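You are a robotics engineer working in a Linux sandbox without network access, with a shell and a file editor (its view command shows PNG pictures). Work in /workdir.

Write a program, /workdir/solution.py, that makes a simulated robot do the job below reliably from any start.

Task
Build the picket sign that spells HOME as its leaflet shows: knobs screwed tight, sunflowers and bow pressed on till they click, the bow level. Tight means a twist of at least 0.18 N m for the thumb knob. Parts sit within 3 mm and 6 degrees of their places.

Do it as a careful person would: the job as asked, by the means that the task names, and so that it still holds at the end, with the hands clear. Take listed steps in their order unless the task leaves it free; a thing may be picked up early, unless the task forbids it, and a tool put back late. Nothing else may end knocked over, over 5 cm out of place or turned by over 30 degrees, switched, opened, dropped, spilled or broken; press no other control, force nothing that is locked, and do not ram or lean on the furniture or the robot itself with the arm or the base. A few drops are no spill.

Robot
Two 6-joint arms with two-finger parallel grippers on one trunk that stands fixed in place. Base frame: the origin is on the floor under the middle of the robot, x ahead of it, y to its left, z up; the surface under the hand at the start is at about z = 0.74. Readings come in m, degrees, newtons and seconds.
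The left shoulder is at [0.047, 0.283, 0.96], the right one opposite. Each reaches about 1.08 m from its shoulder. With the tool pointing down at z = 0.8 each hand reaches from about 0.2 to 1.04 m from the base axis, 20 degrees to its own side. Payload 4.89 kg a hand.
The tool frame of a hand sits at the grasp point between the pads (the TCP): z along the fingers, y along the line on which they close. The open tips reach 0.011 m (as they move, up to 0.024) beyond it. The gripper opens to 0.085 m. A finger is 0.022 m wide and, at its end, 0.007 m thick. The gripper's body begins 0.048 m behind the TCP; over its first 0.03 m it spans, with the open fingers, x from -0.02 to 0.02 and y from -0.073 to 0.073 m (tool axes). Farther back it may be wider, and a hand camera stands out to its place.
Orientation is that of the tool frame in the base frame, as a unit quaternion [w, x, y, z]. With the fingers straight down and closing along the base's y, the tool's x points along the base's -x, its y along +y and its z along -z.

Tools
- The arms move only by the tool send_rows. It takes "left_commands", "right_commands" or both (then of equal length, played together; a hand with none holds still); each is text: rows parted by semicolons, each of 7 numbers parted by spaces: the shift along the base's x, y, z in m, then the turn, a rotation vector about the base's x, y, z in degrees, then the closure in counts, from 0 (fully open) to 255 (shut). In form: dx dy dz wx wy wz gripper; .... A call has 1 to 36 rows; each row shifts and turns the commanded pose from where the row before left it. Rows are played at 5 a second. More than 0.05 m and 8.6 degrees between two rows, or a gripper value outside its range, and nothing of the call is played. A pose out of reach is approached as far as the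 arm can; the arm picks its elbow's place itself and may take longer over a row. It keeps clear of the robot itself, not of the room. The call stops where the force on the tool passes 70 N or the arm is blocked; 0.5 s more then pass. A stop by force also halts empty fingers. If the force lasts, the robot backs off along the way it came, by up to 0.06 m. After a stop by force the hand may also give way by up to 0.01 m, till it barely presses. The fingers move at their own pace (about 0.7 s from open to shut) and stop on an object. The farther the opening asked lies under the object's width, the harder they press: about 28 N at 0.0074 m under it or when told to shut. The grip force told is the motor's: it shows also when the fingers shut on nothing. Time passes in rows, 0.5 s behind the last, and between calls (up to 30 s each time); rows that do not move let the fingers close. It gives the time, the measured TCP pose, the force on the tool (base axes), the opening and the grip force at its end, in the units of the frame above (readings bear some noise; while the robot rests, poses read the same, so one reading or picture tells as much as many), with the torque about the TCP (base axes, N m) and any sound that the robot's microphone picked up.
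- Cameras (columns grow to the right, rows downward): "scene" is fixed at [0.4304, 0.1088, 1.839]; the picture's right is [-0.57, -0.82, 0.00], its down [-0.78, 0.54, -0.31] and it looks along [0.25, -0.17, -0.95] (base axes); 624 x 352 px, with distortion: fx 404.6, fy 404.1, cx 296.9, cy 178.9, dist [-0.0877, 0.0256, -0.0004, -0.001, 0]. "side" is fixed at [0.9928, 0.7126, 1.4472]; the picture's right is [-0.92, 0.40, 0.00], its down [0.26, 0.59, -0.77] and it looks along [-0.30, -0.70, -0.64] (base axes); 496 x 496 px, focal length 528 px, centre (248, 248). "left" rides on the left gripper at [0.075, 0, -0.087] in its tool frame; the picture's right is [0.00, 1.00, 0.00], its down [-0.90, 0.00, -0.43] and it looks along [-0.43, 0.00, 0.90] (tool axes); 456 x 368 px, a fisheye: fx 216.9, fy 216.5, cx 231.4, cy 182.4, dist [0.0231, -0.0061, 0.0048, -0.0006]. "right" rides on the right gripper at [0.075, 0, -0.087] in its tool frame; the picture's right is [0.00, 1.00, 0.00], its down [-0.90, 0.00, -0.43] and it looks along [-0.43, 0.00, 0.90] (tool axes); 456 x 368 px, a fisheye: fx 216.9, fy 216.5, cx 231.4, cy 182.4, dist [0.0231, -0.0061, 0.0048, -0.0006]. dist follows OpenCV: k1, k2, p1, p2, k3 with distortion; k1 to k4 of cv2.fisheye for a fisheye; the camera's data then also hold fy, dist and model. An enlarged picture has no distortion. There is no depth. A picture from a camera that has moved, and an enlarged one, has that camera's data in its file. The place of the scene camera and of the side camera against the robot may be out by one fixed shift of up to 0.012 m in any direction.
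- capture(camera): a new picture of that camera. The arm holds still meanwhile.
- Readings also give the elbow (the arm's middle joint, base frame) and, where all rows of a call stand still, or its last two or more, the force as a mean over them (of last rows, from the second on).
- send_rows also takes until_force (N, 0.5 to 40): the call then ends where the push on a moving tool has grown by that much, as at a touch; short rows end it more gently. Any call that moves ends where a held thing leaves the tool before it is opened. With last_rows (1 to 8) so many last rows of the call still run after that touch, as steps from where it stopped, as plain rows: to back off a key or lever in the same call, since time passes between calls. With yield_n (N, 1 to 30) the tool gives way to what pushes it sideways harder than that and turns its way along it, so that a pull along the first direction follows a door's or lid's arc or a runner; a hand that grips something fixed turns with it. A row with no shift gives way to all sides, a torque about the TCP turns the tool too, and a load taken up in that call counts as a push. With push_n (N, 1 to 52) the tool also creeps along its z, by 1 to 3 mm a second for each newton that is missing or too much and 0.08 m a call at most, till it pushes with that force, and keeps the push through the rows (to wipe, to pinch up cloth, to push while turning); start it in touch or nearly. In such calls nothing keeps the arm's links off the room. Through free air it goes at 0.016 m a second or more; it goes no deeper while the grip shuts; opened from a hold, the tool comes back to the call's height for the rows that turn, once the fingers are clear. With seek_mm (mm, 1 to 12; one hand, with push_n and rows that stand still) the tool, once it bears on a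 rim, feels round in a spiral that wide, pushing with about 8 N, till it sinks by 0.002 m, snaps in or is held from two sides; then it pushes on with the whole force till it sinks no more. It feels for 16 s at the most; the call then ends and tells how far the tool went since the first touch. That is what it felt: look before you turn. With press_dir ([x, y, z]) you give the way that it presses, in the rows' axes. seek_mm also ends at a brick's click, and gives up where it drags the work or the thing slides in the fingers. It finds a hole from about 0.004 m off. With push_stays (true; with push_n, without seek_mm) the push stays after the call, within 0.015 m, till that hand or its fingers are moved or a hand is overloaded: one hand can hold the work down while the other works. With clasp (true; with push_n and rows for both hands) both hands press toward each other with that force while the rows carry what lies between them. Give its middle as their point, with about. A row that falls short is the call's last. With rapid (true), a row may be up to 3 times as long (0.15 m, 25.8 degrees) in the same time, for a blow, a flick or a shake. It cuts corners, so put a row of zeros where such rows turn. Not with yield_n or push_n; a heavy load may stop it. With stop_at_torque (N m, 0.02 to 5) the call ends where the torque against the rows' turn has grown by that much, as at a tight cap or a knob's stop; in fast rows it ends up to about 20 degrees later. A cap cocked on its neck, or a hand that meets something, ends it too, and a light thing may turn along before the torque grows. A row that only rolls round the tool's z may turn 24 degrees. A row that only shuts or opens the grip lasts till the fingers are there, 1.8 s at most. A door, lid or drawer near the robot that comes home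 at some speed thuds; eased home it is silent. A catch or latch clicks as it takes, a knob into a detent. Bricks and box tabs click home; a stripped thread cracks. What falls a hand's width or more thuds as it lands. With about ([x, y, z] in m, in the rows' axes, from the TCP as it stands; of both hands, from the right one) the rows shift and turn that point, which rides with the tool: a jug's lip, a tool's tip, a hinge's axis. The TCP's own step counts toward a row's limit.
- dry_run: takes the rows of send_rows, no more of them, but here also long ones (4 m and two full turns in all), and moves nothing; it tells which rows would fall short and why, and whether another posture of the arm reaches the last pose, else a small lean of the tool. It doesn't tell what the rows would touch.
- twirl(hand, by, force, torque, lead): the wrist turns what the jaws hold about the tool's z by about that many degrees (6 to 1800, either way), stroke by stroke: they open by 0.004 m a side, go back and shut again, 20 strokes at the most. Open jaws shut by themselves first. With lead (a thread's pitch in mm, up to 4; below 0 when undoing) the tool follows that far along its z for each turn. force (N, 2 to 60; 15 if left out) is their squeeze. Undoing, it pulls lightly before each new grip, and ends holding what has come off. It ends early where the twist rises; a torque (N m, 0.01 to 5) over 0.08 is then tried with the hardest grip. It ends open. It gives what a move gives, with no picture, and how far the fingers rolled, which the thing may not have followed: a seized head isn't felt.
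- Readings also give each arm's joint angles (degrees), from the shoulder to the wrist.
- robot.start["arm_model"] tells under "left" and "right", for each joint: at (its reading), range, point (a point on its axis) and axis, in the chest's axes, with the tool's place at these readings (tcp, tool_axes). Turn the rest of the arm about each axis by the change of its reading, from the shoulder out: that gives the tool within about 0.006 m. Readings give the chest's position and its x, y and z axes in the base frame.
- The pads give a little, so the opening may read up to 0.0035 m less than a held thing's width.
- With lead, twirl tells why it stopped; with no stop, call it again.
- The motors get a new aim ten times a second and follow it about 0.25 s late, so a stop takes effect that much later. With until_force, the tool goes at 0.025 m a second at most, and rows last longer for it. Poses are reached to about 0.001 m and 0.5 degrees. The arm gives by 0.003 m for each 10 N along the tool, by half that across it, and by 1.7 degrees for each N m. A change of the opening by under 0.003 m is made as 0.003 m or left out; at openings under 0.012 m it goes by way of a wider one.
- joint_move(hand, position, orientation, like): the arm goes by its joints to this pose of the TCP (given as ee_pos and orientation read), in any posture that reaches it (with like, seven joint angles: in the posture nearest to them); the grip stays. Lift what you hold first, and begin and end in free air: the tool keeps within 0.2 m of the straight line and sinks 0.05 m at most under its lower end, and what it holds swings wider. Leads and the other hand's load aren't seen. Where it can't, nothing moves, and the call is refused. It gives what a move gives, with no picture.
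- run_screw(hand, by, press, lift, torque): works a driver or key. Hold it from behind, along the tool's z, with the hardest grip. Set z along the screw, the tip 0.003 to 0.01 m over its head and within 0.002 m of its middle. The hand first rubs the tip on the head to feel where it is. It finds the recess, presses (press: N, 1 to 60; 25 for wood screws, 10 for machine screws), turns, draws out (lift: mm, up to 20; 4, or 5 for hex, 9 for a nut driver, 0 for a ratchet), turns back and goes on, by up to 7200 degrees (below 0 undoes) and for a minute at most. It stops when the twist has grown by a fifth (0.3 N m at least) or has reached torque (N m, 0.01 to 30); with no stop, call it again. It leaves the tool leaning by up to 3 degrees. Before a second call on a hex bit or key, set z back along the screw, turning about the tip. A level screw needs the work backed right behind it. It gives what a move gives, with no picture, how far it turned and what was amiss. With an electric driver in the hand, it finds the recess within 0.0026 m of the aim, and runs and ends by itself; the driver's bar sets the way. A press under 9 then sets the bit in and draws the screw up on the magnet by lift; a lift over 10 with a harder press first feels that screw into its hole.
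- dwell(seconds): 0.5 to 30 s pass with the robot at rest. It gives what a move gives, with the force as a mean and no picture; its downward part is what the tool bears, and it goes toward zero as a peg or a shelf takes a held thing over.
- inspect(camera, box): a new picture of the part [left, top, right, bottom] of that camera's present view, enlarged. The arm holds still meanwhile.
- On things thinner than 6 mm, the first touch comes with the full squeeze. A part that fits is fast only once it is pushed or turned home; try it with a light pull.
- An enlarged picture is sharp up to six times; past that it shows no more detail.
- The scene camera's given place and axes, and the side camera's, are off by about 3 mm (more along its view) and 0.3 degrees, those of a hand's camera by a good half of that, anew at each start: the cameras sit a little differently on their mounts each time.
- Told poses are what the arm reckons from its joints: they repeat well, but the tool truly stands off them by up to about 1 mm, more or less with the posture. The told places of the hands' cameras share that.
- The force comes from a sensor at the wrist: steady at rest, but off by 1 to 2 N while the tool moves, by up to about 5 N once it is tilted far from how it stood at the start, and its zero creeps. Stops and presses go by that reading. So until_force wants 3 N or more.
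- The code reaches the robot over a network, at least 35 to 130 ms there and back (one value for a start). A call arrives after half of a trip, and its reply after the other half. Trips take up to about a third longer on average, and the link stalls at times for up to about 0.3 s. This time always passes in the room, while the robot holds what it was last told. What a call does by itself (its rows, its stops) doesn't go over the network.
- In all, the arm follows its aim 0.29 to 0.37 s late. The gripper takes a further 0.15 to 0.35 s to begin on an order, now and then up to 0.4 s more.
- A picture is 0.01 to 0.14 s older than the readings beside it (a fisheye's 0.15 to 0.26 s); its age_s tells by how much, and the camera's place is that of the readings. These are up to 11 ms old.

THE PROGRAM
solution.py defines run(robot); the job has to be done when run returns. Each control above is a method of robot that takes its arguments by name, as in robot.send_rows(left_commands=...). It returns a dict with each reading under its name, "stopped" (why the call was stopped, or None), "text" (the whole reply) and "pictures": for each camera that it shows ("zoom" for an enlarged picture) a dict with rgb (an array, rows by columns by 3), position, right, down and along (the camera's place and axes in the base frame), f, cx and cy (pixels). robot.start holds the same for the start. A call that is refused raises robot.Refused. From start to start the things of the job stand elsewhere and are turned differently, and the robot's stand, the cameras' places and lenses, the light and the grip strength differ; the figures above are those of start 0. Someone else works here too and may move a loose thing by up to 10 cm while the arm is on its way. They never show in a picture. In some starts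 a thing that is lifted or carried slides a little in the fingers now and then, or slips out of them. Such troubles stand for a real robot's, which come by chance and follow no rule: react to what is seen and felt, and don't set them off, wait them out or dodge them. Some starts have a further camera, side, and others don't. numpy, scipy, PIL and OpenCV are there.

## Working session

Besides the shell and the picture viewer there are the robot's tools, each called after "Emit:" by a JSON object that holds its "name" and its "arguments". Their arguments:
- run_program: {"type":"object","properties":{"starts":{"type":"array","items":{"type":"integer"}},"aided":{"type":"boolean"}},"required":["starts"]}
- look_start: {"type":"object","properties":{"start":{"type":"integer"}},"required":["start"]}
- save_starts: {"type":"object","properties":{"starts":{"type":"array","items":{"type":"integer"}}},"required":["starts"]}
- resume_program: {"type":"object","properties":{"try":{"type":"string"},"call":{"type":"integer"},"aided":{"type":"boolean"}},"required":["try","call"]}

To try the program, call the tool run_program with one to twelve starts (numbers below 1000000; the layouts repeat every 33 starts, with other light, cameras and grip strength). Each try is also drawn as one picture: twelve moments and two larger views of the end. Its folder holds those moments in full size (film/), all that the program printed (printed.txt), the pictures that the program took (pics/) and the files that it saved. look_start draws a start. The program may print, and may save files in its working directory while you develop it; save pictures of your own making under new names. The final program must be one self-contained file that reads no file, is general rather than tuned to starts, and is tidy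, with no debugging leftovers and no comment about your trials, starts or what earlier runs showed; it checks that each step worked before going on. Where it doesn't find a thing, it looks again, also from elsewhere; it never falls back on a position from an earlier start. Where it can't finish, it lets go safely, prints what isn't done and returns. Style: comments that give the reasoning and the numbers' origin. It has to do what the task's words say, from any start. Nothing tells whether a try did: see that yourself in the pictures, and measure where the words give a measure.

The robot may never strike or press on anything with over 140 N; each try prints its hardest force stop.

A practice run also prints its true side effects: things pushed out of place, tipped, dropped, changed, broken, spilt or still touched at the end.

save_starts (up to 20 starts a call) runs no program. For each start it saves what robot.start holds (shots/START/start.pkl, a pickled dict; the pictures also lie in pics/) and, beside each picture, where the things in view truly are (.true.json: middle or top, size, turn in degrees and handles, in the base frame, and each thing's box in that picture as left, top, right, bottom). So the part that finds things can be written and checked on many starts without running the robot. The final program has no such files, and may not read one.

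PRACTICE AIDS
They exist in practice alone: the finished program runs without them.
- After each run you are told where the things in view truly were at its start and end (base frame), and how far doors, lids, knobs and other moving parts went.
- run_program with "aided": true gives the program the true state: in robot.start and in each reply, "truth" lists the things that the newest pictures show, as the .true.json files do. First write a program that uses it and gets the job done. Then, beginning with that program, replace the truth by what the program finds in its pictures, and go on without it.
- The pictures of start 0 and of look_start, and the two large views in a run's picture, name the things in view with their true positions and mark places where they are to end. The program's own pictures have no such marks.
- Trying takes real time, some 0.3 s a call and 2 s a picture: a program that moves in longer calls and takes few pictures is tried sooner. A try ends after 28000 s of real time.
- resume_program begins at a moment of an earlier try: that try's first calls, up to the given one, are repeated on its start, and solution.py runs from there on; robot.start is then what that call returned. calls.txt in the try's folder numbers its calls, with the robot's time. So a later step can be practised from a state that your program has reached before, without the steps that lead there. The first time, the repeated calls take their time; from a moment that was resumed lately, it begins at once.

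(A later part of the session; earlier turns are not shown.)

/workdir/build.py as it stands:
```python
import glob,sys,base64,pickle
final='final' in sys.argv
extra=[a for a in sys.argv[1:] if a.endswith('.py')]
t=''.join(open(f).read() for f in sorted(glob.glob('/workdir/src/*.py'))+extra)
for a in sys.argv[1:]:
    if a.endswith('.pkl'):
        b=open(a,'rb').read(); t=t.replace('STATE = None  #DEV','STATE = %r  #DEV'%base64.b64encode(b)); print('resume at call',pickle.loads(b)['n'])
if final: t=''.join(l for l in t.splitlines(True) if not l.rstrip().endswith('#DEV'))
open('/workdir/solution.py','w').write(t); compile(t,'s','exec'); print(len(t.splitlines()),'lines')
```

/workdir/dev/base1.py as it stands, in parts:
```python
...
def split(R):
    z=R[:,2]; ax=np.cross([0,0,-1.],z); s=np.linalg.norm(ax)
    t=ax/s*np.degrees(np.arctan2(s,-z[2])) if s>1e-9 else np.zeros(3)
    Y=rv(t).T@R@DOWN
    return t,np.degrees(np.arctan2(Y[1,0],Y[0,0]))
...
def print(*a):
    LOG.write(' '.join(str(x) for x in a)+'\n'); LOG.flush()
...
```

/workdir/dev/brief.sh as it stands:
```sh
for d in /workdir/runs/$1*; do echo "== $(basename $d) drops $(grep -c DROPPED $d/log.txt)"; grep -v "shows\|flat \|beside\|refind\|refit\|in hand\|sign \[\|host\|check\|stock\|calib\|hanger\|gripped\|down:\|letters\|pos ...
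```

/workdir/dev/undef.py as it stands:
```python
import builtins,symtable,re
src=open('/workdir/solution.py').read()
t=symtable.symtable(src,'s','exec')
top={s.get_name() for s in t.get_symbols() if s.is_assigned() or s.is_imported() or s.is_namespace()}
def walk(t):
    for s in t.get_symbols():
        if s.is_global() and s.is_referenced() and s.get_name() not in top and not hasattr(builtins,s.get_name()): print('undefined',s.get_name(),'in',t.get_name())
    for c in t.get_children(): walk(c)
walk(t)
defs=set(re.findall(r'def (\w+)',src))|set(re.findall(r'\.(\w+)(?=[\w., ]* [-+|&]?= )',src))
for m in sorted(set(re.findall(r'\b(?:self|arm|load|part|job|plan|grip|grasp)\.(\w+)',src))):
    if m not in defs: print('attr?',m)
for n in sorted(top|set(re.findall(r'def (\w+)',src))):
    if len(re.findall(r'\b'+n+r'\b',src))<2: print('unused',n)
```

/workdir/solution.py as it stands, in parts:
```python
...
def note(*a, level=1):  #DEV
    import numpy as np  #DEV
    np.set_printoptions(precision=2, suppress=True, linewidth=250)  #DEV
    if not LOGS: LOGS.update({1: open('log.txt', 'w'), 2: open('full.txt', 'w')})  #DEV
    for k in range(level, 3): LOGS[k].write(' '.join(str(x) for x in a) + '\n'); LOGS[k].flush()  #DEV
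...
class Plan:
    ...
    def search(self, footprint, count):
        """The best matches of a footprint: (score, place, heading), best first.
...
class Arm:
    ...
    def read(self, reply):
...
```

Emit:
{"name": "run_program", "arguments": {"starts": [210,211,212,213,214,215,216,217,231,232,233,234]}}

```text
start 210: the program ran to its end; ended at 1763 s after 845 calls; force stops 0; side effects: none; picture: runs/051_start210/film.png
truly, at the start (base frame, m): sign back middle [0.65, -0.015, 0.769], turned -90.0 degrees; white picket middle [0.596, 0.37, 0.765], turned -90.0 degrees; green picket middle [0.596, 0.285, 0.765], turned -90.0 degrees; white picket middle [0.596, -0.315, 0.765], turned -90.0 degrees; green picket middle [0.596, -0.4, 0.765], turned -90.0 degrees; cross rail middle [0.497, -0.015, 0.761], turned -90.0 degrees; cross rail middle [0.8, -0.015, 0.761], turned -90.0 degrees; letter h plaque middle [0.77, 0.285, 0.757], turned -90.0 degrees; wreath plaque middle [0.791, 0.385, 0.765], turned -159.0 degrees; letter m plaque middle [0.806, -0.443, 0.757], turned 168.0 degrees; letter e plaque middle [0.831, -0.315, 0.756], turned 81.0 degrees; thumb knob middle [0.505, 0.228, 0.758], turned 13.0 degrees; sunflower button middle [0.64, 0.195, 0.759], turned -90.0 degrees; thumb knob middle [0.494, 0.173, 0.758], turned 106.0 degrees; sunflower button middle [0.705, 0.195, 0.759], turned -90.0 degrees; thumb knob middle [0.477, -0.25, 0.758], turned 148.0 degrees
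truly, at the end (base frame, m): sign back middle [0.65, -0.014, 0.769], turned -90.0 degrees; white picket middle [0.648, 0.084, 0.771], turned -90.0 degrees; green picket middle [0.648, 0.019, 0.771], turned -90.0 degrees; white picket middle [0.648, -0.047, 0.771], turned -90.0 degrees; green picket middle [0.647, -0.114, 0.771], turned -90.0 degrees; cross rail middle [0.575, -0.014, 0.776], turned -90.0 degrees; cross rail middle [0.699, -0.015, 0.776], turned -90.0 degrees; letter h plaque middle [0.637, 0.085, 0.78], turned -90.0 degrees; wreath plaque middle [0.637, 0.019, 0.788], turned -90.0 degrees; letter m plaque middle [0.636, -0.047, 0.78], turned -90.0 degrees; letter e plaque middle [0.636, -0.113, 0.78], turned -90.0 degrees; thumb knob middle [0.575, 0.086, 0.79], turned -13.0 degrees; sunflower button middle [0.574, 0.02, 0.792], turned -90.0 degrees; thumb knob middle [0.699, 0.085, 0.79], turned 82.0 degrees; sunflower button middle [0.698, 0.019, 0.792], turned -90.0 degrees; thumb knob middle [0.574, -0.112, 0.79], turned 127.0 degrees
The sign is finished.

start 211: the program ran to its end; ended at 1906 s after 900 calls; force stops 0; side effects: none; picture: runs/051_start211/film.png
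truly, at the start (base frame, m): sign back middle [0.65, -0.015, 0.769], turned -90.0 degrees; white picket middle [0.596, 0.37, 0.765], turned -90.0 degrees; green picket middle [0.596, 0.285, 0.765], turned -90.0 degrees; white picket middle [0.597, -0.315, 0.765], turned -90.0 degrees; green picket middle [0.613, -0.4, 0.765], turned -89.0 degrees; cross rail middle [0.497, -0.015, 0.761], turned -90.0 degrees; cross rail middle [0.8, -0.015, 0.761], turned -90.0 degrees; letter h plaque middle [0.78, 0.29, 0.757], turned 64.0 degrees; wreath plaque middle [0.83, 0.37, 0.764], turned -96.0 degrees; letter m plaque middle [0.8, -0.211, 0.757], turned -153.0 degrees; letter e plaque middle [0.82, -0.37, 0.757], turned -92.0 degrees; thumb knob middle [0.456, 0.329, 0.753], turned -96.0 degrees; sunflower button middle [0.631, 0.219, 0.759], turned -152.0 degrees; thumb knob middle [0.568, 0.158, 0.758], turned -100.0 degrees; sunflower button middle [0.705, 0.195, 0.759], turned -90.0 degrees; thumb knob middle [0.5, -0.197, 0.758], turned -167.0 degrees
truly, at the end (base frame, m): sign back middle [0.649, -0.014, 0.769], turned -91.0 degrees; white picket middle [0.648, 0.085, 0.771], turned -91.0 degrees; green picket middle [0.648, 0.019, 0.771], turned -91.0 degrees; white picket middle [0.646, -0.047, 0.771], turned -91.0 degrees; green picket middle [0.645, -0.113, 0.771], turned -91.0 degrees; cross rail middle [0.573, -0.013, 0.776], turned -91.0 degrees; cross rail middle [0.697, -0.015, 0.776], turned -91.0 degrees; letter h plaque middle [0.637, 0.084, 0.78], turned 89.0 degrees; wreath plaque middle [0.636, 0.019, 0.788], turned -91.0 degrees; letter m plaque middle [0.634, -0.047, 0.78], turned -91.0 degrees; letter e plaque middle [0.634, -0.113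, 0.78], turned -91.0 degrees; thumb knob middle [0.574, 0.086, 0.79], turned 138.0 degrees; sunflower button middle [0.574, 0.02, 0.792], turned -155.0 degrees; thumb knob middle [0.698, 0.085, 0.79], turned -119.0 degrees; sunflower button middle [0.698, 0.019, 0.792], turned -91.0 degrees; thumb knob middle [0.572, -0.112, 0.79], turned 170.0 degrees
The sign is finished.

start 212: the program ran to its end; ended at 1808 s after 850 calls; force stops 0; side effects: none; picture: runs/051_start212/film.png
truly, at the start (base frame, m): sign back middle [0.55, 0.035, 0.769], turned -90.0 degrees; white picket middle [0.497, 0.42, 0.765], turned -90.0 degrees; green picket middle [0.497, 0.335, 0.765], turned -90.0 degrees; white picket middle [0.497, -0.265, 0.765], turned -90.0 degrees; green picket middle [0.51, -0.354, 0.765], turned -96.0 degrees; cross rail middle [0.397, 0.035, 0.761], turned -90.0 degrees; cross rail middle [0.7, 0.035, 0.761], turned -90.0 degrees; letter h plaque middle [0.721, 0.333, 0.757], turned 2.0 degrees; wreath plaque middle [0.701, 0.423, 0.765], turned -143.0 degrees; letter m plaque middle [0.68, -0.394, 0.757], turned -115.0 degrees; letter e plaque middle [0.709, -0.268, 0.757], turned 51.0 degrees; thumb knob middle [0.375, 0.278, 0.758], turned -127.0 degrees; sunflower button middle [0.381, 0.203, 0.759], turned 90.0 degrees; thumb knob middle [0.485, 0.278, 0.758], turned -172.0 degrees; sunflower button middle [0.597, 0.224, 0.759], turned -96.0 degrees; thumb knob middle [0.378, -0.17, 0.758], turned -149.0 degrees
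truly, at the end (base frame, m): sign back middle [0.548, 0.036, 0.769], turned -90.0 degrees; white picket middle [0.548, 0.135, 0.771], turned -90.0 degrees; green picket middle [0.547, 0.068, 0.771], turned -90.0 degrees; white picket middle [0.546, 0.003, 0.771], turned -91.0 degrees; green picket middle [0.545, -0.064, 0.771], turned -91.0 degrees; cross rail middle [0.474, 0.036, 0.776], turned -90.0 degrees; cross rail middle [0.597, 0.035, 0.776], turned -90.0 degrees; letter h plaque middle [0.536, 0.134, 0.78], turned 90.0 degrees; wreath plaque middle [0.535, 0.068, 0.788], turned -90.0 degrees; letter m plaque middle [0.535, 0.003, 0.78], turned -91.0 degrees; letter e plaque middle [0.534, -0.064, 0.78], turned -90.0 degrees; thumb knob middle [0.474, 0.135, 0.79], turned -150.0 degrees; sunflower button middle [0.473, 0.069, 0.792], turned 90.0 degrees; thumb knob middle [0.598, 0.134, 0.79], turned 169.0 degrees; sunflower button middle [0.597, 0.068, 0.792], turned -97.0 degrees; thumb knob middle [0.472, -0.063, 0.79], turned -178.0 degrees
The sign is finished.

start 213: the program ran to its end; ended at 1800 s after 800 calls; force stops 0; side effects: none; picture: runs/051_start213/film.png
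truly, at the start (base frame, m): sign back middle [0.75, -0.015, 0.769], turned -90.0 degrees; white picket middle [0.696, 0.37, 0.765], turned -90.0 degrees; green picket middle [0.696, 0.285, 0.765], turned -90.0 degrees; white picket middle [0.696, -0.315, 0.765], turned -90.0 degrees; green picket middle [0.696, -0.4, 0.765], turned -90.0 degrees; cross rail middle [0.597, -0.015, 0.761], turned -90.0 degrees; cross rail middle [0.9, -0.015, 0.761], turned -90.0 degrees; letter h plaque middle [0.87, 0.285, 0.757], turned -90.0 degrees; wreath plaque middle [0.908, 0.384, 0.765], turned -44.0 degrees; letter m plaque middle [1.03, -0.39, 0.748], turned -17.0 degrees; letter e plaque middle [0.911, -0.325, 0.757], turned -58.0 degrees; thumb knob middle [0.574, 0.184, 0.758], turned -172.0 degrees; sunflower button middle [0.738, 0.214, 0.759], turned 149.0 degrees; thumb knob middle [0.663, 0.219, 0.758], turned -120.0 degrees; sunflower button middle [0.805, 0.195, 0.759], turned -90.0 degrees; thumb knob middle [0.577, -0.204, 0.758], turned 152.0 degrees
truly, at the end (base frame, m): sign back middle [0.748, -0.014, 0.769], turned -90.0 degrees; white picket middle [0.747, 0.086, 0.771], turned -90.0 degrees; green picket middle [0.747, 0.019, 0.771], turned -90.0 degrees; white picket middle [0.747, -0.047, 0.771], turned -90.0 degrees; green picket middle [0.747, -0.113, 0.771], turned -90.0 degrees; cross rail middle [0.674, -0.014, 0.776], turned -90.0 degrees; cross rail middle [0.798, -0.014, 0.776], turned -90.0 degrees; letter h plaque middle [0.735, 0.086, 0.78], turned -90.0 degrees; wreath plaque middle [0.735, 0.018, 0.788], turned -90.0 degrees; letter m plaque middle [0.735, -0.047, 0.78], turned -91.0 degrees; letter e plaque middle [0.735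, -0.112, 0.78], turned -90.0 degrees; thumb knob middle [0.673, 0.085, 0.79], turned 169.0 degrees; sunflower button middle [0.673, 0.019, 0.792], turned 148.0 degrees; thumb knob middle [0.797, 0.085, 0.79], turned -143.0 degrees; sunflower button middle [0.797, 0.019, 0.792], turned -91.0 degrees; thumb knob middle [0.673, -0.113, 0.79], turned 127.0 degrees
The sign is finished.

start 214: the program ran to its end; ended at 2060 s after 961 calls; force stops 0; side effects: none; picture: runs/051_start214/film.png
truly, at the start (base frame, m): sign back middle [0.7, 0.035, 0.769], turned -90.0 degrees; white picket middle [0.658, 0.434, 0.765], turned -72.0 degrees; green picket middle [0.646, 0.335, 0.765], turned -90.0 degrees; white picket middle [0.646, -0.265, 0.765], turned -90.0 degrees; green picket middle [0.658, -0.388, 0.759], turned 68.0 degrees; cross rail middle [0.547, 0.035, 0.761], turned -90.0 degrees; cross rail middle [0.85, 0.035, 0.761], turned -90.0 degrees; letter h plaque middle [0.82, 0.335, 0.757], turned -90.0 degrees; wreath plaque middle [0.85, 0.435, 0.765], turned 71.0 degrees; letter m plaque middle [0.997, -0.242, 0.748], turned -155.0 degrees; letter e plaque middle [0.82, -0.198, 0.757], turned 73.0 degrees; thumb knob middle [0.572, 0.262, 0.758], turned -36.0 degrees; sunflower button middle [0.686, 0.262, 0.759], turned -84.0 degrees; thumb knob middle [0.625, 0.245, 0.758], turned -90.0 degrees; sunflower button middle [0.755, 0.245, 0.759], turned -90.0 degrees; thumb knob middle [0.533, -0.197, 0.758], turned -78.0 degrees
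truly, at the end (base frame, m): sign back middle [0.699, 0.036, 0.769], turned -90.0 degrees; white picket middle [0.698, 0.135, 0.771], turned -91.0 degrees; green picket middle [0.697, 0.069, 0.771], turned -90.0 degrees; white picket middle [0.697, 0.003, 0.771], turned -90.0 degrees; green picket middle [0.697, -0.063, 0.771], turned -90.0 degrees; cross rail middle [0.624, 0.037, 0.776], turned -90.0 degrees; cross rail middle [0.748, 0.036, 0.776], turned -90.0 degrees; letter h plaque middle [0.686, 0.135, 0.78], turned -91.0 degrees; wreath plaque middle [0.685, 0.068, 0.788], turned -90.0 degrees; letter m plaque middle [0.685, 0.003, 0.78], turned -90.0 degrees; letter e plaque middle [0.686, -0.063, 0.78], turned -90.0 degrees; thumb knob middle [0.624, 0.136, 0.79], turned -61.0 degrees; sunflower button middle [0.624, 0.07, 0.792], turned -84.0 degrees; thumb knob middle [0.748, 0.135, 0.79], turned -122.0 degrees; sunflower button middle [0.748, 0.069, 0.792], turned -90.0 degrees; thumb knob middle [0.623, -0.062, 0.79], turned -100.0 degrees
The sign is finished.

start 215: the program ran to its end; ended at 1874 s after 850 calls; force stops 0; side effects: none; picture: runs/051_start215/film.png
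truly, at the start (base frame, m): sign back middle [0.7, -0.015, 0.769], turned -90.0 degrees; white picket middle [0.646, 0.37, 0.765], turned -90.0 degrees; green picket middle [0.646, 0.285, 0.765], turned -90.0 degrees; white picket middle [0.646, -0.315, 0.765], turned -90.0 degrees; green picket middle [0.646, -0.4, 0.765], turned -90.0 degrees; cross rail middle [0.547, -0.015, 0.761], turned -90.0 degrees; cross rail middle [0.85, -0.015, 0.761], turned -90.0 degrees; letter h plaque middle [0.85, 0.27, 0.757], turned -60.0 degrees; wreath plaque middle [0.809, 0.39, 0.765], turned -151.0 degrees; letter m plaque middle [0.992, -0.354, 0.748], turned -7.0 degrees; letter e plaque middle [0.858, -0.322, 0.757], turned 71.0 degrees; thumb knob middle [0.517, 0.225, 0.758], turned -29.0 degrees; sunflower button middle [0.532, 0.16, 0.759], turned 123.0 degrees; thumb knob middle [0.582, 0.228, 0.758], turned -123.0 degrees; sunflower button middle [0.739, 0.203, 0.759], turned 9.0 degrees; thumb knob middle [0.559, -0.192, 0.758], turned -67.0 degrees
truly, at the end (base frame, m): sign back middle [0.7, -0.014, 0.769], turned -90.0 degrees; white picket middle [0.699, 0.084, 0.771], turned -90.0 degrees; green picket middle [0.698, 0.019, 0.771], turned -90.0 degrees; white picket middle [0.698, -0.047, 0.771], turned -90.0 degrees; green picket middle [0.697, -0.114, 0.771], turned -90.0 degrees; cross rail middle [0.624, -0.014, 0.776], turned -90.0 degrees; cross rail middle [0.748, -0.015, 0.776], turned -90.0 degrees; letter h plaque middle [0.687, 0.085, 0.78], turned -90.0 degrees; wreath plaque middle [0.686, 0.018, 0.788], turned -90.0 degrees; letter m plaque middle [0.686, -0.047, 0.78], turned -90.0 degrees; letter e plaque middle [0.686, -0.114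, 0.78], turned -91.0 degrees; thumb knob middle [0.625, 0.085, 0.79], turned -41.0 degrees; sunflower button middle [0.624, 0.019, 0.792], turned 123.0 degrees; thumb knob middle [0.749, 0.085, 0.79], turned -150.0 degrees; sunflower button middle [0.748, 0.019, 0.792], turned 11.0 degrees; thumb knob middle [0.624, -0.113, 0.79], turned -90.0 degrees
The sign is finished.

start 216: the program ran to its end; ended at 1890 s after 836 calls; force stops 0; side effects: none; picture: runs/051_start216/film.png
truly, at the start (base frame, m): sign back middle [0.75, -0.115, 0.769], turned -90.0 degrees; white picket middle [0.697, 0.27, 0.765], turned -90.0 degrees; green picket middle [0.697, 0.185, 0.765], turned -90.0 degrees; white picket middle [0.697, -0.415, 0.765], turned -90.0 degrees; green picket middle [0.697, -0.5, 0.765], turned -90.0 degrees; cross rail middle [0.597, -0.115, 0.761], turned -90.0 degrees; cross rail middle [0.9, -0.115, 0.761], turned -90.0 degrees; letter h plaque middle [0.927, 0.165, 0.757], turned -161.0 degrees; wreath plaque middle [0.911, 0.278, 0.765], turned -109.0 degrees; letter m plaque middle [0.897, -0.535, 0.757], turned 22.0 degrees; letter e plaque middle [1.032, -0.411, 0.748], turned -52.0 degrees; thumb knob middle [0.632, 0.077, 0.758], turned 18.0 degrees; sunflower button middle [0.74, 0.095, 0.759], turned -90.0 degrees; thumb knob middle [0.689, 0.123, 0.758], turned 148.0 degrees; sunflower button middle [0.805, 0.095, 0.759], turned -90.0 degrees; thumb knob middle [0.634, -0.351, 0.758], turned 70.0 degrees
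truly, at the end (base frame, m): sign back middle [0.75, -0.113, 0.769], turned -91.0 degrees; white picket middle [0.749, -0.014, 0.771], turned -91.0 degrees; green picket middle [0.748, -0.08, 0.771], turned -91.0 degrees; white picket middle [0.747, -0.146, 0.771], turned -91.0 degrees; green picket middle [0.747, -0.212, 0.771], turned -91.0 degrees; cross rail middle [0.674, -0.113, 0.776], turned -91.0 degrees; cross rail middle [0.798, -0.113, 0.776], turned -91.0 degrees; letter h plaque middle [0.737, -0.014, 0.78], turned -90.0 degrees; wreath plaque middle [0.737, -0.08, 0.788], turned -92.0 degrees; letter m plaque middle [0.736, -0.146, 0.78], turned -91.0 degrees; letter e plaque middle [0.736, -0.212, 0.78], turned -91.0 degrees; thumb knob middle [0.675, -0.013, 0.79], turned -8.0 degrees; sunflower button middle [0.675, -0.079, 0.792], turned -91.0 degrees; thumb knob middle [0.799, -0.014, 0.79], turned 125.0 degrees; sunflower button middle [0.799, -0.08, 0.792], turned -106.0 degrees; thumb knob middle [0.797, -0.212, 0.79], turned 43.0 degrees
The sign is finished.

start 217: the program ran to its end; ended at 1841 s after 825 calls; force stops 0; side effects: none; picture: runs/051_start217/film.png
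truly, at the start (base frame, m): sign back middle [0.7, -0.065, 0.769], turned -90.0 degrees; white picket middle [0.646, 0.32, 0.765], turned -90.0 degrees; green picket middle [0.646, 0.235, 0.765], turned -90.0 degrees; white picket middle [0.646, -0.365, 0.765], turned -90.0 degrees; green picket middle [0.646, -0.45, 0.765], turned -90.0 degrees; cross rail middle [0.547, -0.065, 0.761], turned -90.0 degrees; cross rail middle [0.85, -0.065, 0.761], turned -90.0 degrees; letter h plaque middle [0.82, 0.235, 0.757], turned -90.0 degrees; wreath plaque middle [0.855, 0.33, 0.765], turned 73.0 degrees; letter m plaque middle [0.842, -0.417, 0.757], turned -20.0 degrees; letter e plaque middle [0.828, -0.285, 0.757], turned 64.0 degrees; thumb knob middle [0.517, 0.164, 0.758], turned 120.0 degrees; sunflower button middle [0.69, 0.145, 0.759], turned -90.0 degrees; thumb knob middle [0.625, 0.145, 0.758], turned -90.0 degrees; sunflower button middle [0.755, 0.145, 0.759], turned -90.0 degrees; thumb knob middle [0.519, -0.296, 0.758], turned 89.0 degrees
truly, at the end (base frame, m): sign back middle [0.699, -0.065, 0.769], turned -90.0 degrees; white picket middle [0.698, 0.034, 0.771], turned -90.0 degrees; green picket middle [0.698, -0.032, 0.771], turned -90.0 degrees; white picket middle [0.697, -0.097, 0.771], turned -91.0 degrees; green picket middle [0.697, -0.164, 0.771], turned -90.0 degrees; cross rail middle [0.624, -0.065, 0.776], turned -90.0 degrees; cross rail middle [0.748, -0.065, 0.776], turned -90.0 degrees; letter h plaque middle [0.687, 0.033, 0.78], turned -91.0 degrees; wreath plaque middle [0.686, -0.032, 0.788], turned -91.0 degrees; letter m plaque middle [0.686, -0.097, 0.78], turned -91.0 degrees; letter e plaque middle [0.686, -0.164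, 0.78], turned -91.0 degrees; thumb knob middle [0.624, 0.035, 0.79], turned 96.0 degrees; sunflower button middle [0.624, -0.031, 0.792], turned -91.0 degrees; thumb knob middle [0.748, 0.034, 0.79], turned -111.0 degrees; sunflower button middle [0.748, -0.032, 0.792], turned -105.0 degrees; thumb knob middle [0.623, -0.163, 0.79], turned 65.0 degrees
The sign is finished.

start 231: the program ran to its end; ended at 1747 s after 833 calls; force stops 0; side effects: none; picture: runs/051_start231/film.png
truly, at the start (base frame, m): sign back middle [0.7, -0.015, 0.769], turned -90.0 degrees; white picket middle [0.646, 0.37, 0.765], turned -90.0 degrees; green picket middle [0.646, 0.285, 0.765], turned -90.0 degrees; white picket middle [0.646, -0.315, 0.765], turned -90.0 degrees; green picket middle [0.646, -0.4, 0.765], turned -90.0 degrees; cross rail middle [0.547, -0.015, 0.761], turned -90.0 degrees; cross rail middle [0.85, -0.015, 0.761], turned -90.0 degrees; letter h plaque middle [0.877, 0.279, 0.757], turned 34.0 degrees; wreath plaque middle [0.82, 0.37, 0.765], turned -90.0 degrees; letter m plaque middle [0.843, -0.289, 0.757], turned -79.0 degrees; letter e plaque middle [0.901, -0.382, 0.753], turned -111.0 degrees; thumb knob middle [0.546, 0.159, 0.758], turned -160.0 degrees; sunflower button middle [0.69, 0.195, 0.759], turned -90.0 degrees; thumb knob middle [0.613, 0.221, 0.758], turned -156.0 degrees; sunflower button middle [0.755, 0.195, 0.759], turned -90.0 degrees; thumb knob middle [0.538, -0.21, 0.758], turned -124.0 degrees
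truly, at the end (base frame, m): sign back middle [0.699, -0.012, 0.769], turned -90.0 degrees; white picket middle [0.697, 0.086, 0.771], turned -90.0 degrees; green picket middle [0.696, 0.02, 0.771], turned -90.0 degrees; white picket middle [0.697, -0.046, 0.771], turned -90.0 degrees; green picket middle [0.697, -0.112, 0.771], turned -90.0 degrees; cross rail middle [0.624, -0.013, 0.776], turned -90.0 degrees; cross rail middle [0.747, -0.012, 0.776], turned -90.0 degrees; letter h plaque middle [0.686, 0.087, 0.78], turned 90.0 degrees; wreath plaque middle [0.685, 0.02, 0.788], turned -90.0 degrees; letter m plaque middle [0.686, -0.046, 0.78], turned -90.0 degrees; letter e plaque middle [0.685, -0.113, 0.78], turned -90.0 degrees; thumb knob middle [0.623, 0.087, 0.79], turned 178.0 degrees; sunflower button middle [0.623, 0.021, 0.792], turned -91.0 degrees; thumb knob middle [0.747, 0.087, 0.79], turned -176.0 degrees; sunflower button middle [0.747, 0.021, 0.792], turned -108.0 degrees; thumb knob middle [0.624, -0.111, 0.79], turned -147.0 degrees
The sign is finished.

start 232: the program ran to its end; ended at 1827 s after 844 calls; force stops 0; side effects: none; picture: runs/051_start232/film.png
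truly, at the start (base frame, m): sign back middle [0.647, 0.021, 0.769], turned -90.0 degrees; white picket middle [0.598, 0.424, 0.765], turned 82.0 degrees; green picket middle [0.607, 0.324, 0.765], turned -98.0 degrees; white picket middle [0.593, -0.279, 0.765], turned -90.0 degrees; green picket middle [0.692, -0.398, 0.761], turned -86.0 degrees; cross rail middle [0.493, 0.021, 0.761], turned -90.0 degrees; cross rail middle [0.796, 0.021, 0.761], turned -90.0 degrees; letter h plaque middle [0.766, 0.321, 0.757], turned -90.0 degrees; wreath plaque middle [0.766, 0.406, 0.765], turned -90.0 degrees; letter m plaque middle [0.869, -0.224, 0.748], turned -88.0 degrees; letter e plaque middle [0.894, -0.36, 0.748], turned 109.0 degrees; thumb knob middle [0.487, 0.191, 0.758], turned -173.0 degrees; sunflower button middle [0.62, 0.203, 0.759], turned 75.0 degrees; thumb knob middle [0.571, 0.231, 0.758], turned -90.0 degrees; sunflower button middle [0.691, 0.247, 0.759], turned -12.0 degrees; thumb knob middle [0.606, -0.174, 0.758], turned 158.0 degrees
truly, at the end (base frame, m): sign back middle [0.646, 0.022, 0.769], turned -90.0 degrees; white picket middle [0.644, 0.12, 0.771], turned -90.0 degrees; green picket middle [0.643, 0.055, 0.771], turned -90.0 degrees; white picket middle [0.644, -0.011, 0.771], turned -90.0 degrees; green picket middle [0.644, -0.077, 0.771], turned -90.0 degrees; cross rail middle [0.571, 0.022, 0.776], turned -90.0 degrees; cross rail middle [0.695, 0.022, 0.776], turned -90.0 degrees; letter h plaque middle [0.632, 0.12, 0.78], turned -90.0 degrees; wreath plaque middle [0.632, 0.055, 0.788], turned -90.0 degrees; letter m plaque middle [0.633, -0.01, 0.78], turned -90.0 degrees; letter e plaque middle [0.633, -0.076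, 0.78], turned -90.0 degrees; thumb knob middle [0.57, 0.121, 0.79], turned 164.0 degrees; sunflower button middle [0.694, 0.055, 0.792], turned 76.0 degrees; thumb knob middle [0.694, 0.121, 0.79], turned -115.0 degrees; sunflower button middle [0.57, 0.055, 0.792], turned -13.0 degrees; thumb knob middle [0.694, -0.077, 0.79], turned 129.0 degrees
The sign is finished.

start 233: the program ran to its end; ended at 1904 s after 857 calls; force stops 0; side effects: none; picture: runs/051_start233/film.png
truly, at the start (base frame, m): sign back middle [0.75, -0.065, 0.769], turned -90.0 degrees; white picket middle [0.696, 0.32, 0.765], turned -90.0 degrees; green picket middle [0.696, 0.235, 0.765], turned -90.0 degrees; white picket middle [0.696, -0.365, 0.765], turned -90.0 degrees; green picket middle [0.7, -0.499, 0.759], turned 71.0 degrees; cross rail middle [0.597, -0.065, 0.761], turned -90.0 degrees; cross rail middle [0.9, -0.065, 0.761], turned -90.0 degrees; letter h plaque middle [0.908, 0.228, 0.757], turned -88.0 degrees; wreath plaque middle [0.87, 0.32, 0.765], turned -90.0 degrees; letter m plaque middle [0.933, -0.271, 0.755], turned 177.0 degrees; letter e plaque middle [0.967, -0.376, 0.748], turned 178.0 degrees; thumb knob middle [0.607, 0.126, 0.758], turned -102.0 degrees; sunflower button middle [0.74, 0.145, 0.759], turned -90.0 degrees; thumb knob middle [0.574, 0.173, 0.758], turned -88.0 degrees; sunflower button middle [0.658, 0.141, 0.759], turned 83.0 degrees; thumb knob middle [0.597, -0.26, 0.758], turned -67.0 degrees
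truly, at the end (base frame, m): sign back middle [0.749, -0.063, 0.769], turned -90.0 degrees; white picket middle [0.748, 0.036, 0.771], turned -90.0 degrees; green picket middle [0.748, -0.03, 0.771], turned -90.0 degrees; white picket middle [0.747, -0.096, 0.771], turned -90.0 degrees; green picket middle [0.748, -0.162, 0.771], turned -90.0 degrees; cross rail middle [0.674, -0.063, 0.776], turned -90.0 degrees; cross rail middle [0.798, -0.063, 0.776], turned -90.0 degrees; letter h plaque middle [0.737, 0.036, 0.78], turned -90.0 degrees; wreath plaque middle [0.737, -0.03, 0.788], turned -91.0 degrees; letter m plaque middle [0.736, -0.096, 0.78], turned -91.0 degrees; letter e plaque middle [0.736, -0.162, 0.78], turned -90.0 degrees; thumb knob middle [0.798, 0.036, 0.79], turned -128.0 degrees; sunflower button middle [0.798, -0.03, 0.792], turned -90.0 degrees; thumb knob middle [0.674, 0.036, 0.79], turned -102.0 degrees; sunflower button middle [0.674, -0.03, 0.792], turned 82.0 degrees; thumb knob middle [0.674, -0.162, 0.79], turned -92.0 degrees
The sign is finished.

start 234: the program ran to its end; ended at 1764 s after 816 calls; force stops 0; side effects: none; picture: runs/051_start234/film.png
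truly, at the start (base frame, m): sign back middle [0.7, -0.015, 0.769], turned -90.0 degrees; white picket middle [0.646, 0.37, 0.765], turned -90.0 degrees; green picket middle [0.646, 0.285, 0.765], turned -90.0 degrees; white picket middle [0.647, -0.315, 0.765], turned -90.0 degrees; green picket middle [0.769, -0.443, 0.757], turned -59.0 degrees; cross rail middle [0.547, -0.015, 0.761], turned -90.0 degrees; cross rail middle [0.85, -0.015, 0.761], turned -90.0 degrees; letter h plaque middle [0.82, 0.285, 0.757], turned -90.0 degrees; wreath plaque middle [0.799, 0.382, 0.765], turned 13.0 degrees; letter m plaque middle [0.957, -0.291, 0.748], turned -67.0 degrees; letter e plaque middle [0.841, -0.29, 0.757], turned -126.0 degrees; thumb knob middle [0.626, 0.164, 0.758], turned 75.0 degrees; sunflower button middle [0.69, 0.195, 0.759], turned -90.0 degrees; thumb knob middle [0.516, 0.213, 0.758], turned 157.0 degrees; sunflower button middle [0.747, 0.219, 0.759], turned -38.0 degrees; thumb knob middle [0.528, -0.217, 0.758], turned -104.0 degrees
truly, at the end (base frame, m): sign back middle [0.699, -0.014, 0.769], turned -90.0 degrees; white picket middle [0.697, 0.086, 0.771], turned -90.0 degrees; green picket middle [0.697, 0.019, 0.771], turned -90.0 degrees; white picket middle [0.697, -0.047, 0.771], turned -90.0 degrees; green picket middle [0.696, -0.113, 0.771], turned -90.0 degrees; cross rail middle [0.623, -0.014, 0.776], turned -90.0 degrees; cross rail middle [0.747, -0.014, 0.776], turned -90.0 degrees; letter h plaque middle [0.685, 0.086, 0.78], turned -90.0 degrees; wreath plaque middle [0.685, 0.018, 0.788], turned -90.0 degrees; letter m plaque middle [0.686, -0.047, 0.78], turned -91.0 degrees; letter e plaque middle [0.685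, -0.114, 0.78], turned -90.0 degrees; thumb knob middle [0.748, 0.085, 0.79], turned 51.0 degrees; sunflower button middle [0.747, 0.019, 0.792], turned -90.0 degrees; thumb knob middle [0.624, 0.086, 0.79], turned 130.0 degrees; sunflower button middle [0.623, 0.02, 0.792], turned -38.0 degrees; thumb knob middle [0.747, -0.113, 0.79], turned -128.0 degrees
The sign is finished.
```

```bash
cd /workdir && sh dev/brief.sh 051 2 260; for k in MISS BLOCKED MOVED "WRONG" SEEK PUSHED AGAIN "NOT IN PLACE" "BAD HOLD" UNSEEN "IN THE WAY" CAUGHT "LEVEL BOW" "FELL SHORT" "NO PLAN" GONE "FIND SIGN" "sign search" "NO CLICK" DROPPED; do echo "$k: $(grep -l "$k" runs/05[01]_*/log.txt | wc -l) runs, $(cat runs/05[01]_*/log.txt | grep -c "$k")"; done; for d in runs/05[01]_*; do awk '/^STEP 18/,0' $d/log.txt | grep "check" | tail -1; done | cut -c1-90
```

```text
== 051_start210 drops 0
== 051_start211 drops 1
== 051_start212 drops 1
== 051_start213 drops 0
== 051_start214 drops 5
16 M: L0 L0 dir DROPPED L0 dir 
== 051_start215 drops 0
== 051_start216 drops 0
== 051_start217 drops 0
== 051_start231 drops 0
== 051_start232 drops 1
== 051_start233 drops 0
== 051_start234 drops 0
MISS: 1 runs, 7
BLOCKED: 0 runs, 0
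MOVED: 7 runs, 9
WRONG: 1 runs, 1
SEEK: 3 runs, 3
PUSHED: 14 runs, 16
AGAIN: 0 runs, 0
NOT IN PLACE: 0 runs, 0
BAD HOLD: 0 runs, 0
UNSEEN: 0 runs, 0
IN THE WAY: 0 runs, 0
CAUGHT: 0 runs, 0
LEVEL BOW: 0 runs, 0
FELL SHORT: 0 runs, 0
NO PLAN: 0 runs, 0
GONE: 0 runs, 0
FIND SIGN: 0 runs, 0
sign search: 2 runs, 3
NO CLICK: 0 runs, 0
DROPPED: 8 runs, 15
    check 244 [-1.2   0.07] turn -0.76 shares [0.69]
    check 302 [-0.38  0.23] turn -0.01 shares [0.76]
    check 269 [-0.14  0.24] turn 0.21 shares [0.75]
    check 247 [-0.19 -0.14] turn -0.23 shares [0.69]
    check 260 [0.06 0.71] turn 0.30 shares [0.79]
    check 249 [-0.46 -0.08] turn -0.04 shares [0.77]
    check 279 [-0.93 -0.12] turn -0.30 shares [0.73]
    check 248 [0.29 0.63] turn 0.15 shares [0.73]
    check 261 [-0.21  0.18] turn -0.10 shares [0.81]
    check 247 [-0.72 -0.28] turn -0.02 shares [0.78]
    check 283 [-0.52  0.1 ] turn 0.22 shares [0.69]
    check 247 [-0.09 -0.1 ] turn 0.18 shares [0.77]
    check 247 [-0.42 -0.15] turn 0.37 shares [0.73]
    check 270 [-0.44  0.4 ] turn -0.03 shares [0.78]
    check 253 [-0.2  0.7] turn -0.75 shares [0.76]
    check 247 [-0.05 -0.65] turn 0.32 shares [0.63]
    check 277 [-0.79 -0.01] turn -0.13 shares [0.76]
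    check 259 [-0.96 -0.12] turn 0.08 shares [0.72]
    check 254 [ 0.01 -0.34] turn -0.30 shares [0.75]
    check 251 [-1.33  0.5 ] turn -0.25 shares [0.74]
    check 244 [-0.17  0.01] turn -0.07 shares [0.76]
    check 260 [ 0.15 -0.63] turn -0.01 shares [0.72]
    check 258 [1.15 0.07] turn -0.15 shares [0.76]
    check 247 [-1.31 -0.49] turn -0.15 shares [0.73]
```

```bash
cd /workdir && python3 build.py final && awk 'length>100' solution.py; python3 dev/undef.py | grep -v "attr?"; python3 dev/unused.py; python3 - <<'E'
import tokenize,re,ast
src=open('/workdir/solution.py').read()
for t in tokenize.generate_tokens(open('/workdir/solution.py').readline):
    if t.type==tokenize.COMMENT or t.type==tokenize.STRING and t.string.startswith('"""'):
        if re.search(r'\b(starts?|runs?|trials?|tries|earlier|tests?|tested|debug|practice|showed|observed|DEV|TODO)\b',t.string,re.I): print(t.start[0],' '.join(t.string.split())[:230])
print([w for w in ('open(','pickle','note(','truth','import os','print(') if w in src], src.count('print('))
E
python3 -m pyflakes solution.py 2>&1 | head; grep -n "open(" solution.py; sed -n '/^def run/,$p' solution.py; sed -n '/^# -* seeing\|^class View/,/^def contour/p' solution.py | head -100
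```

```text
2514 lines
attrs never read set()
642 """Take known parts' own colours out of the masks, so that what lies on them still shows. Later parts cover earlier ones."""
986 """The same way in long rows, for a dry run."""
1274 # and of one whose pose is only to be tested
1276 # Leans from which the search for a large part's pose starts, its spreads, and by how much it must
1282 # Turns from which the search for a small part's pose starts; knobs and sunflowers rest at about 50.
1740 """The pose of a small part, which may lie any way up. Its shadow is as large as itself, so the searches are narrow ones, from many starts. """
1773 # may give by 3.5 mm. Told to shut, jaws that miss would run on into whatever is beside the part.
2282 """Run a knob down its six turns of 1 mm; tells whether it ended tight."""
['print('] 3
python3.13: No module named pyflakes
def run(robot):
    job = Job(robot)
    try:
        job.prepare()
        job.build()
    except Exception as reason:  # whatever has gone wrong, the hands must still let go and leave
        print('Stopped:', reason)
    try:
        job.withdraw()
    except (Unfinished, robot.Refused) as reason:
        print("The hands couldn't be taken clear:", reason)
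    left = [name for name, _ in job.steps_left()]
    print('Not mounted: ' + ', '.join(left) if left else 'The sign is finished.')
class View:
    """A hand camera's picture with the camera's pose (x right, y down, z along).

    That pose is reckoned from the tool's, so that what is seen and where the hand goes agree.
    """

    def __init__(self, picture, tool, mount, opening):
        self.tool, self.camera = tool, tool @ mount
        self.focal = np.array([picture['f'], picture.get('fy', picture['f'])], float)
        self.centre = np.array([picture['cx'], picture['cy']], float) - 0.5  # told from the corner
        self.fisheye = picture['dist'] if picture.get('model') == 'fisheye' else None
        self.rgb = np.asarray(picture['rgb'], np.float32)
        self.gripper = [(solid, self.tool) for solid in gripper_solids(opening)]
        self.blurred = {}

    @property
    def eye(self):
        return self.camera[:3, 3]

    def local(self, points):
        return (np.asarray(points, float) - self.eye) @ self.camera[:3, :3]

    def project(self, points):
        local = self.local(points)
        if self.fisheye is None:
            return self.centre + self.focal * local[..., :2] / np.maximum(local[..., 2:], 1e-3)
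        off = np.linalg.norm(local[..., :2], axis=-1, keepdims=True) + 1e-12
        theta = np.arctan2(off, local[..., 2:])
        bent = theta * (1 + sum(k * theta ** (2 * i + 2) for i, k in enumerate(self.fisheye)))
        return self.centre + self.focal * local[..., :2] * bent / off

    def inside(self, pixels, border=2):
        size = np.array(self.rgb.shape[1::-1])
        return np.all((pixels > border) & (pixels < size - 1 - border), axis=-1)

    def colours(self, pixels, blur=0.7):
        """Colours at a 2-D array of pixel positions."""
        blur = max(0.7, round(blur * 2) / 2)
        if blur not in self.blurred:
            self.blurred[blur] = cv2.GaussianBlur(self.rgb, (0, 0), blur)
        return cv2.remap(self.blurred[blur], pixels.astype(np.float32), None, cv2.INTER_LINEAR,
                         borderMode=cv2.BORDER_REPLICATE)

    def blocked(self, points, bodies, reach=0.995, margin=MM):
        """Which sight lines to the points meet one of the (solid, pose) bodies."""
        hit = np.zeros(len(points), bool)
        rays = points - self.eye
        rays /= np.linalg.norm(rays, axis=1, keepdims=True)
        for solid, pose in bodies:
            near = np.linalg.norm(np.cross(rays, carry(pose, solid.middle) - self.eye), axis=1)
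            test = (near < solid.radius + 2 * abs(margin)) & ~hit
            if test.any():
                back = inverse(pose)
                hit[test] = solid.crossed(carry(back, self.eye), carry(back, points[test]),
                                          reach, margin)
        return hit


def along_loop(view, world, spacing):
    """Evenly spread points on a closed loop, with the loop's outward normals in the picture."""
    pixels = view.project(world)
    sides = np.roll(pixels, -1, 0) - pixels
    lengths = np.linalg.norm(sides, axis=1) + 1e-9
    ends = np.cumsum(lengths)
    count = int(np.clip(ends[-1] / spacing, 12, 160))
    at = (np.arange(count) + 0.5) * ends[-1] / count
    side = np.searchsorted(ends, at)
    share = (1 - (ends[side] - at) / lengths[side])[:, None]
    points = world[side] * (1 - share) + np.roll(world, -1, 0)[side] * share
    sense = np.sign(np.sum(pixels[:, 0] * sides[:, 1] - pixels[:, 1] * sides[:, 0]))
    return points, sense * sides[side][:, ::-1] * [1, -1] / lengths[side, None]


def contour(view, layer, pose, others):
```

```bash
cd /workdir && cp solution.py /tmp/final_v1.py && cp -r src /tmp/src_final_v1 && md5sum solution.py
```

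```text
333cbbcc6eebcc28c4f19c848356bafe  solution.py
```

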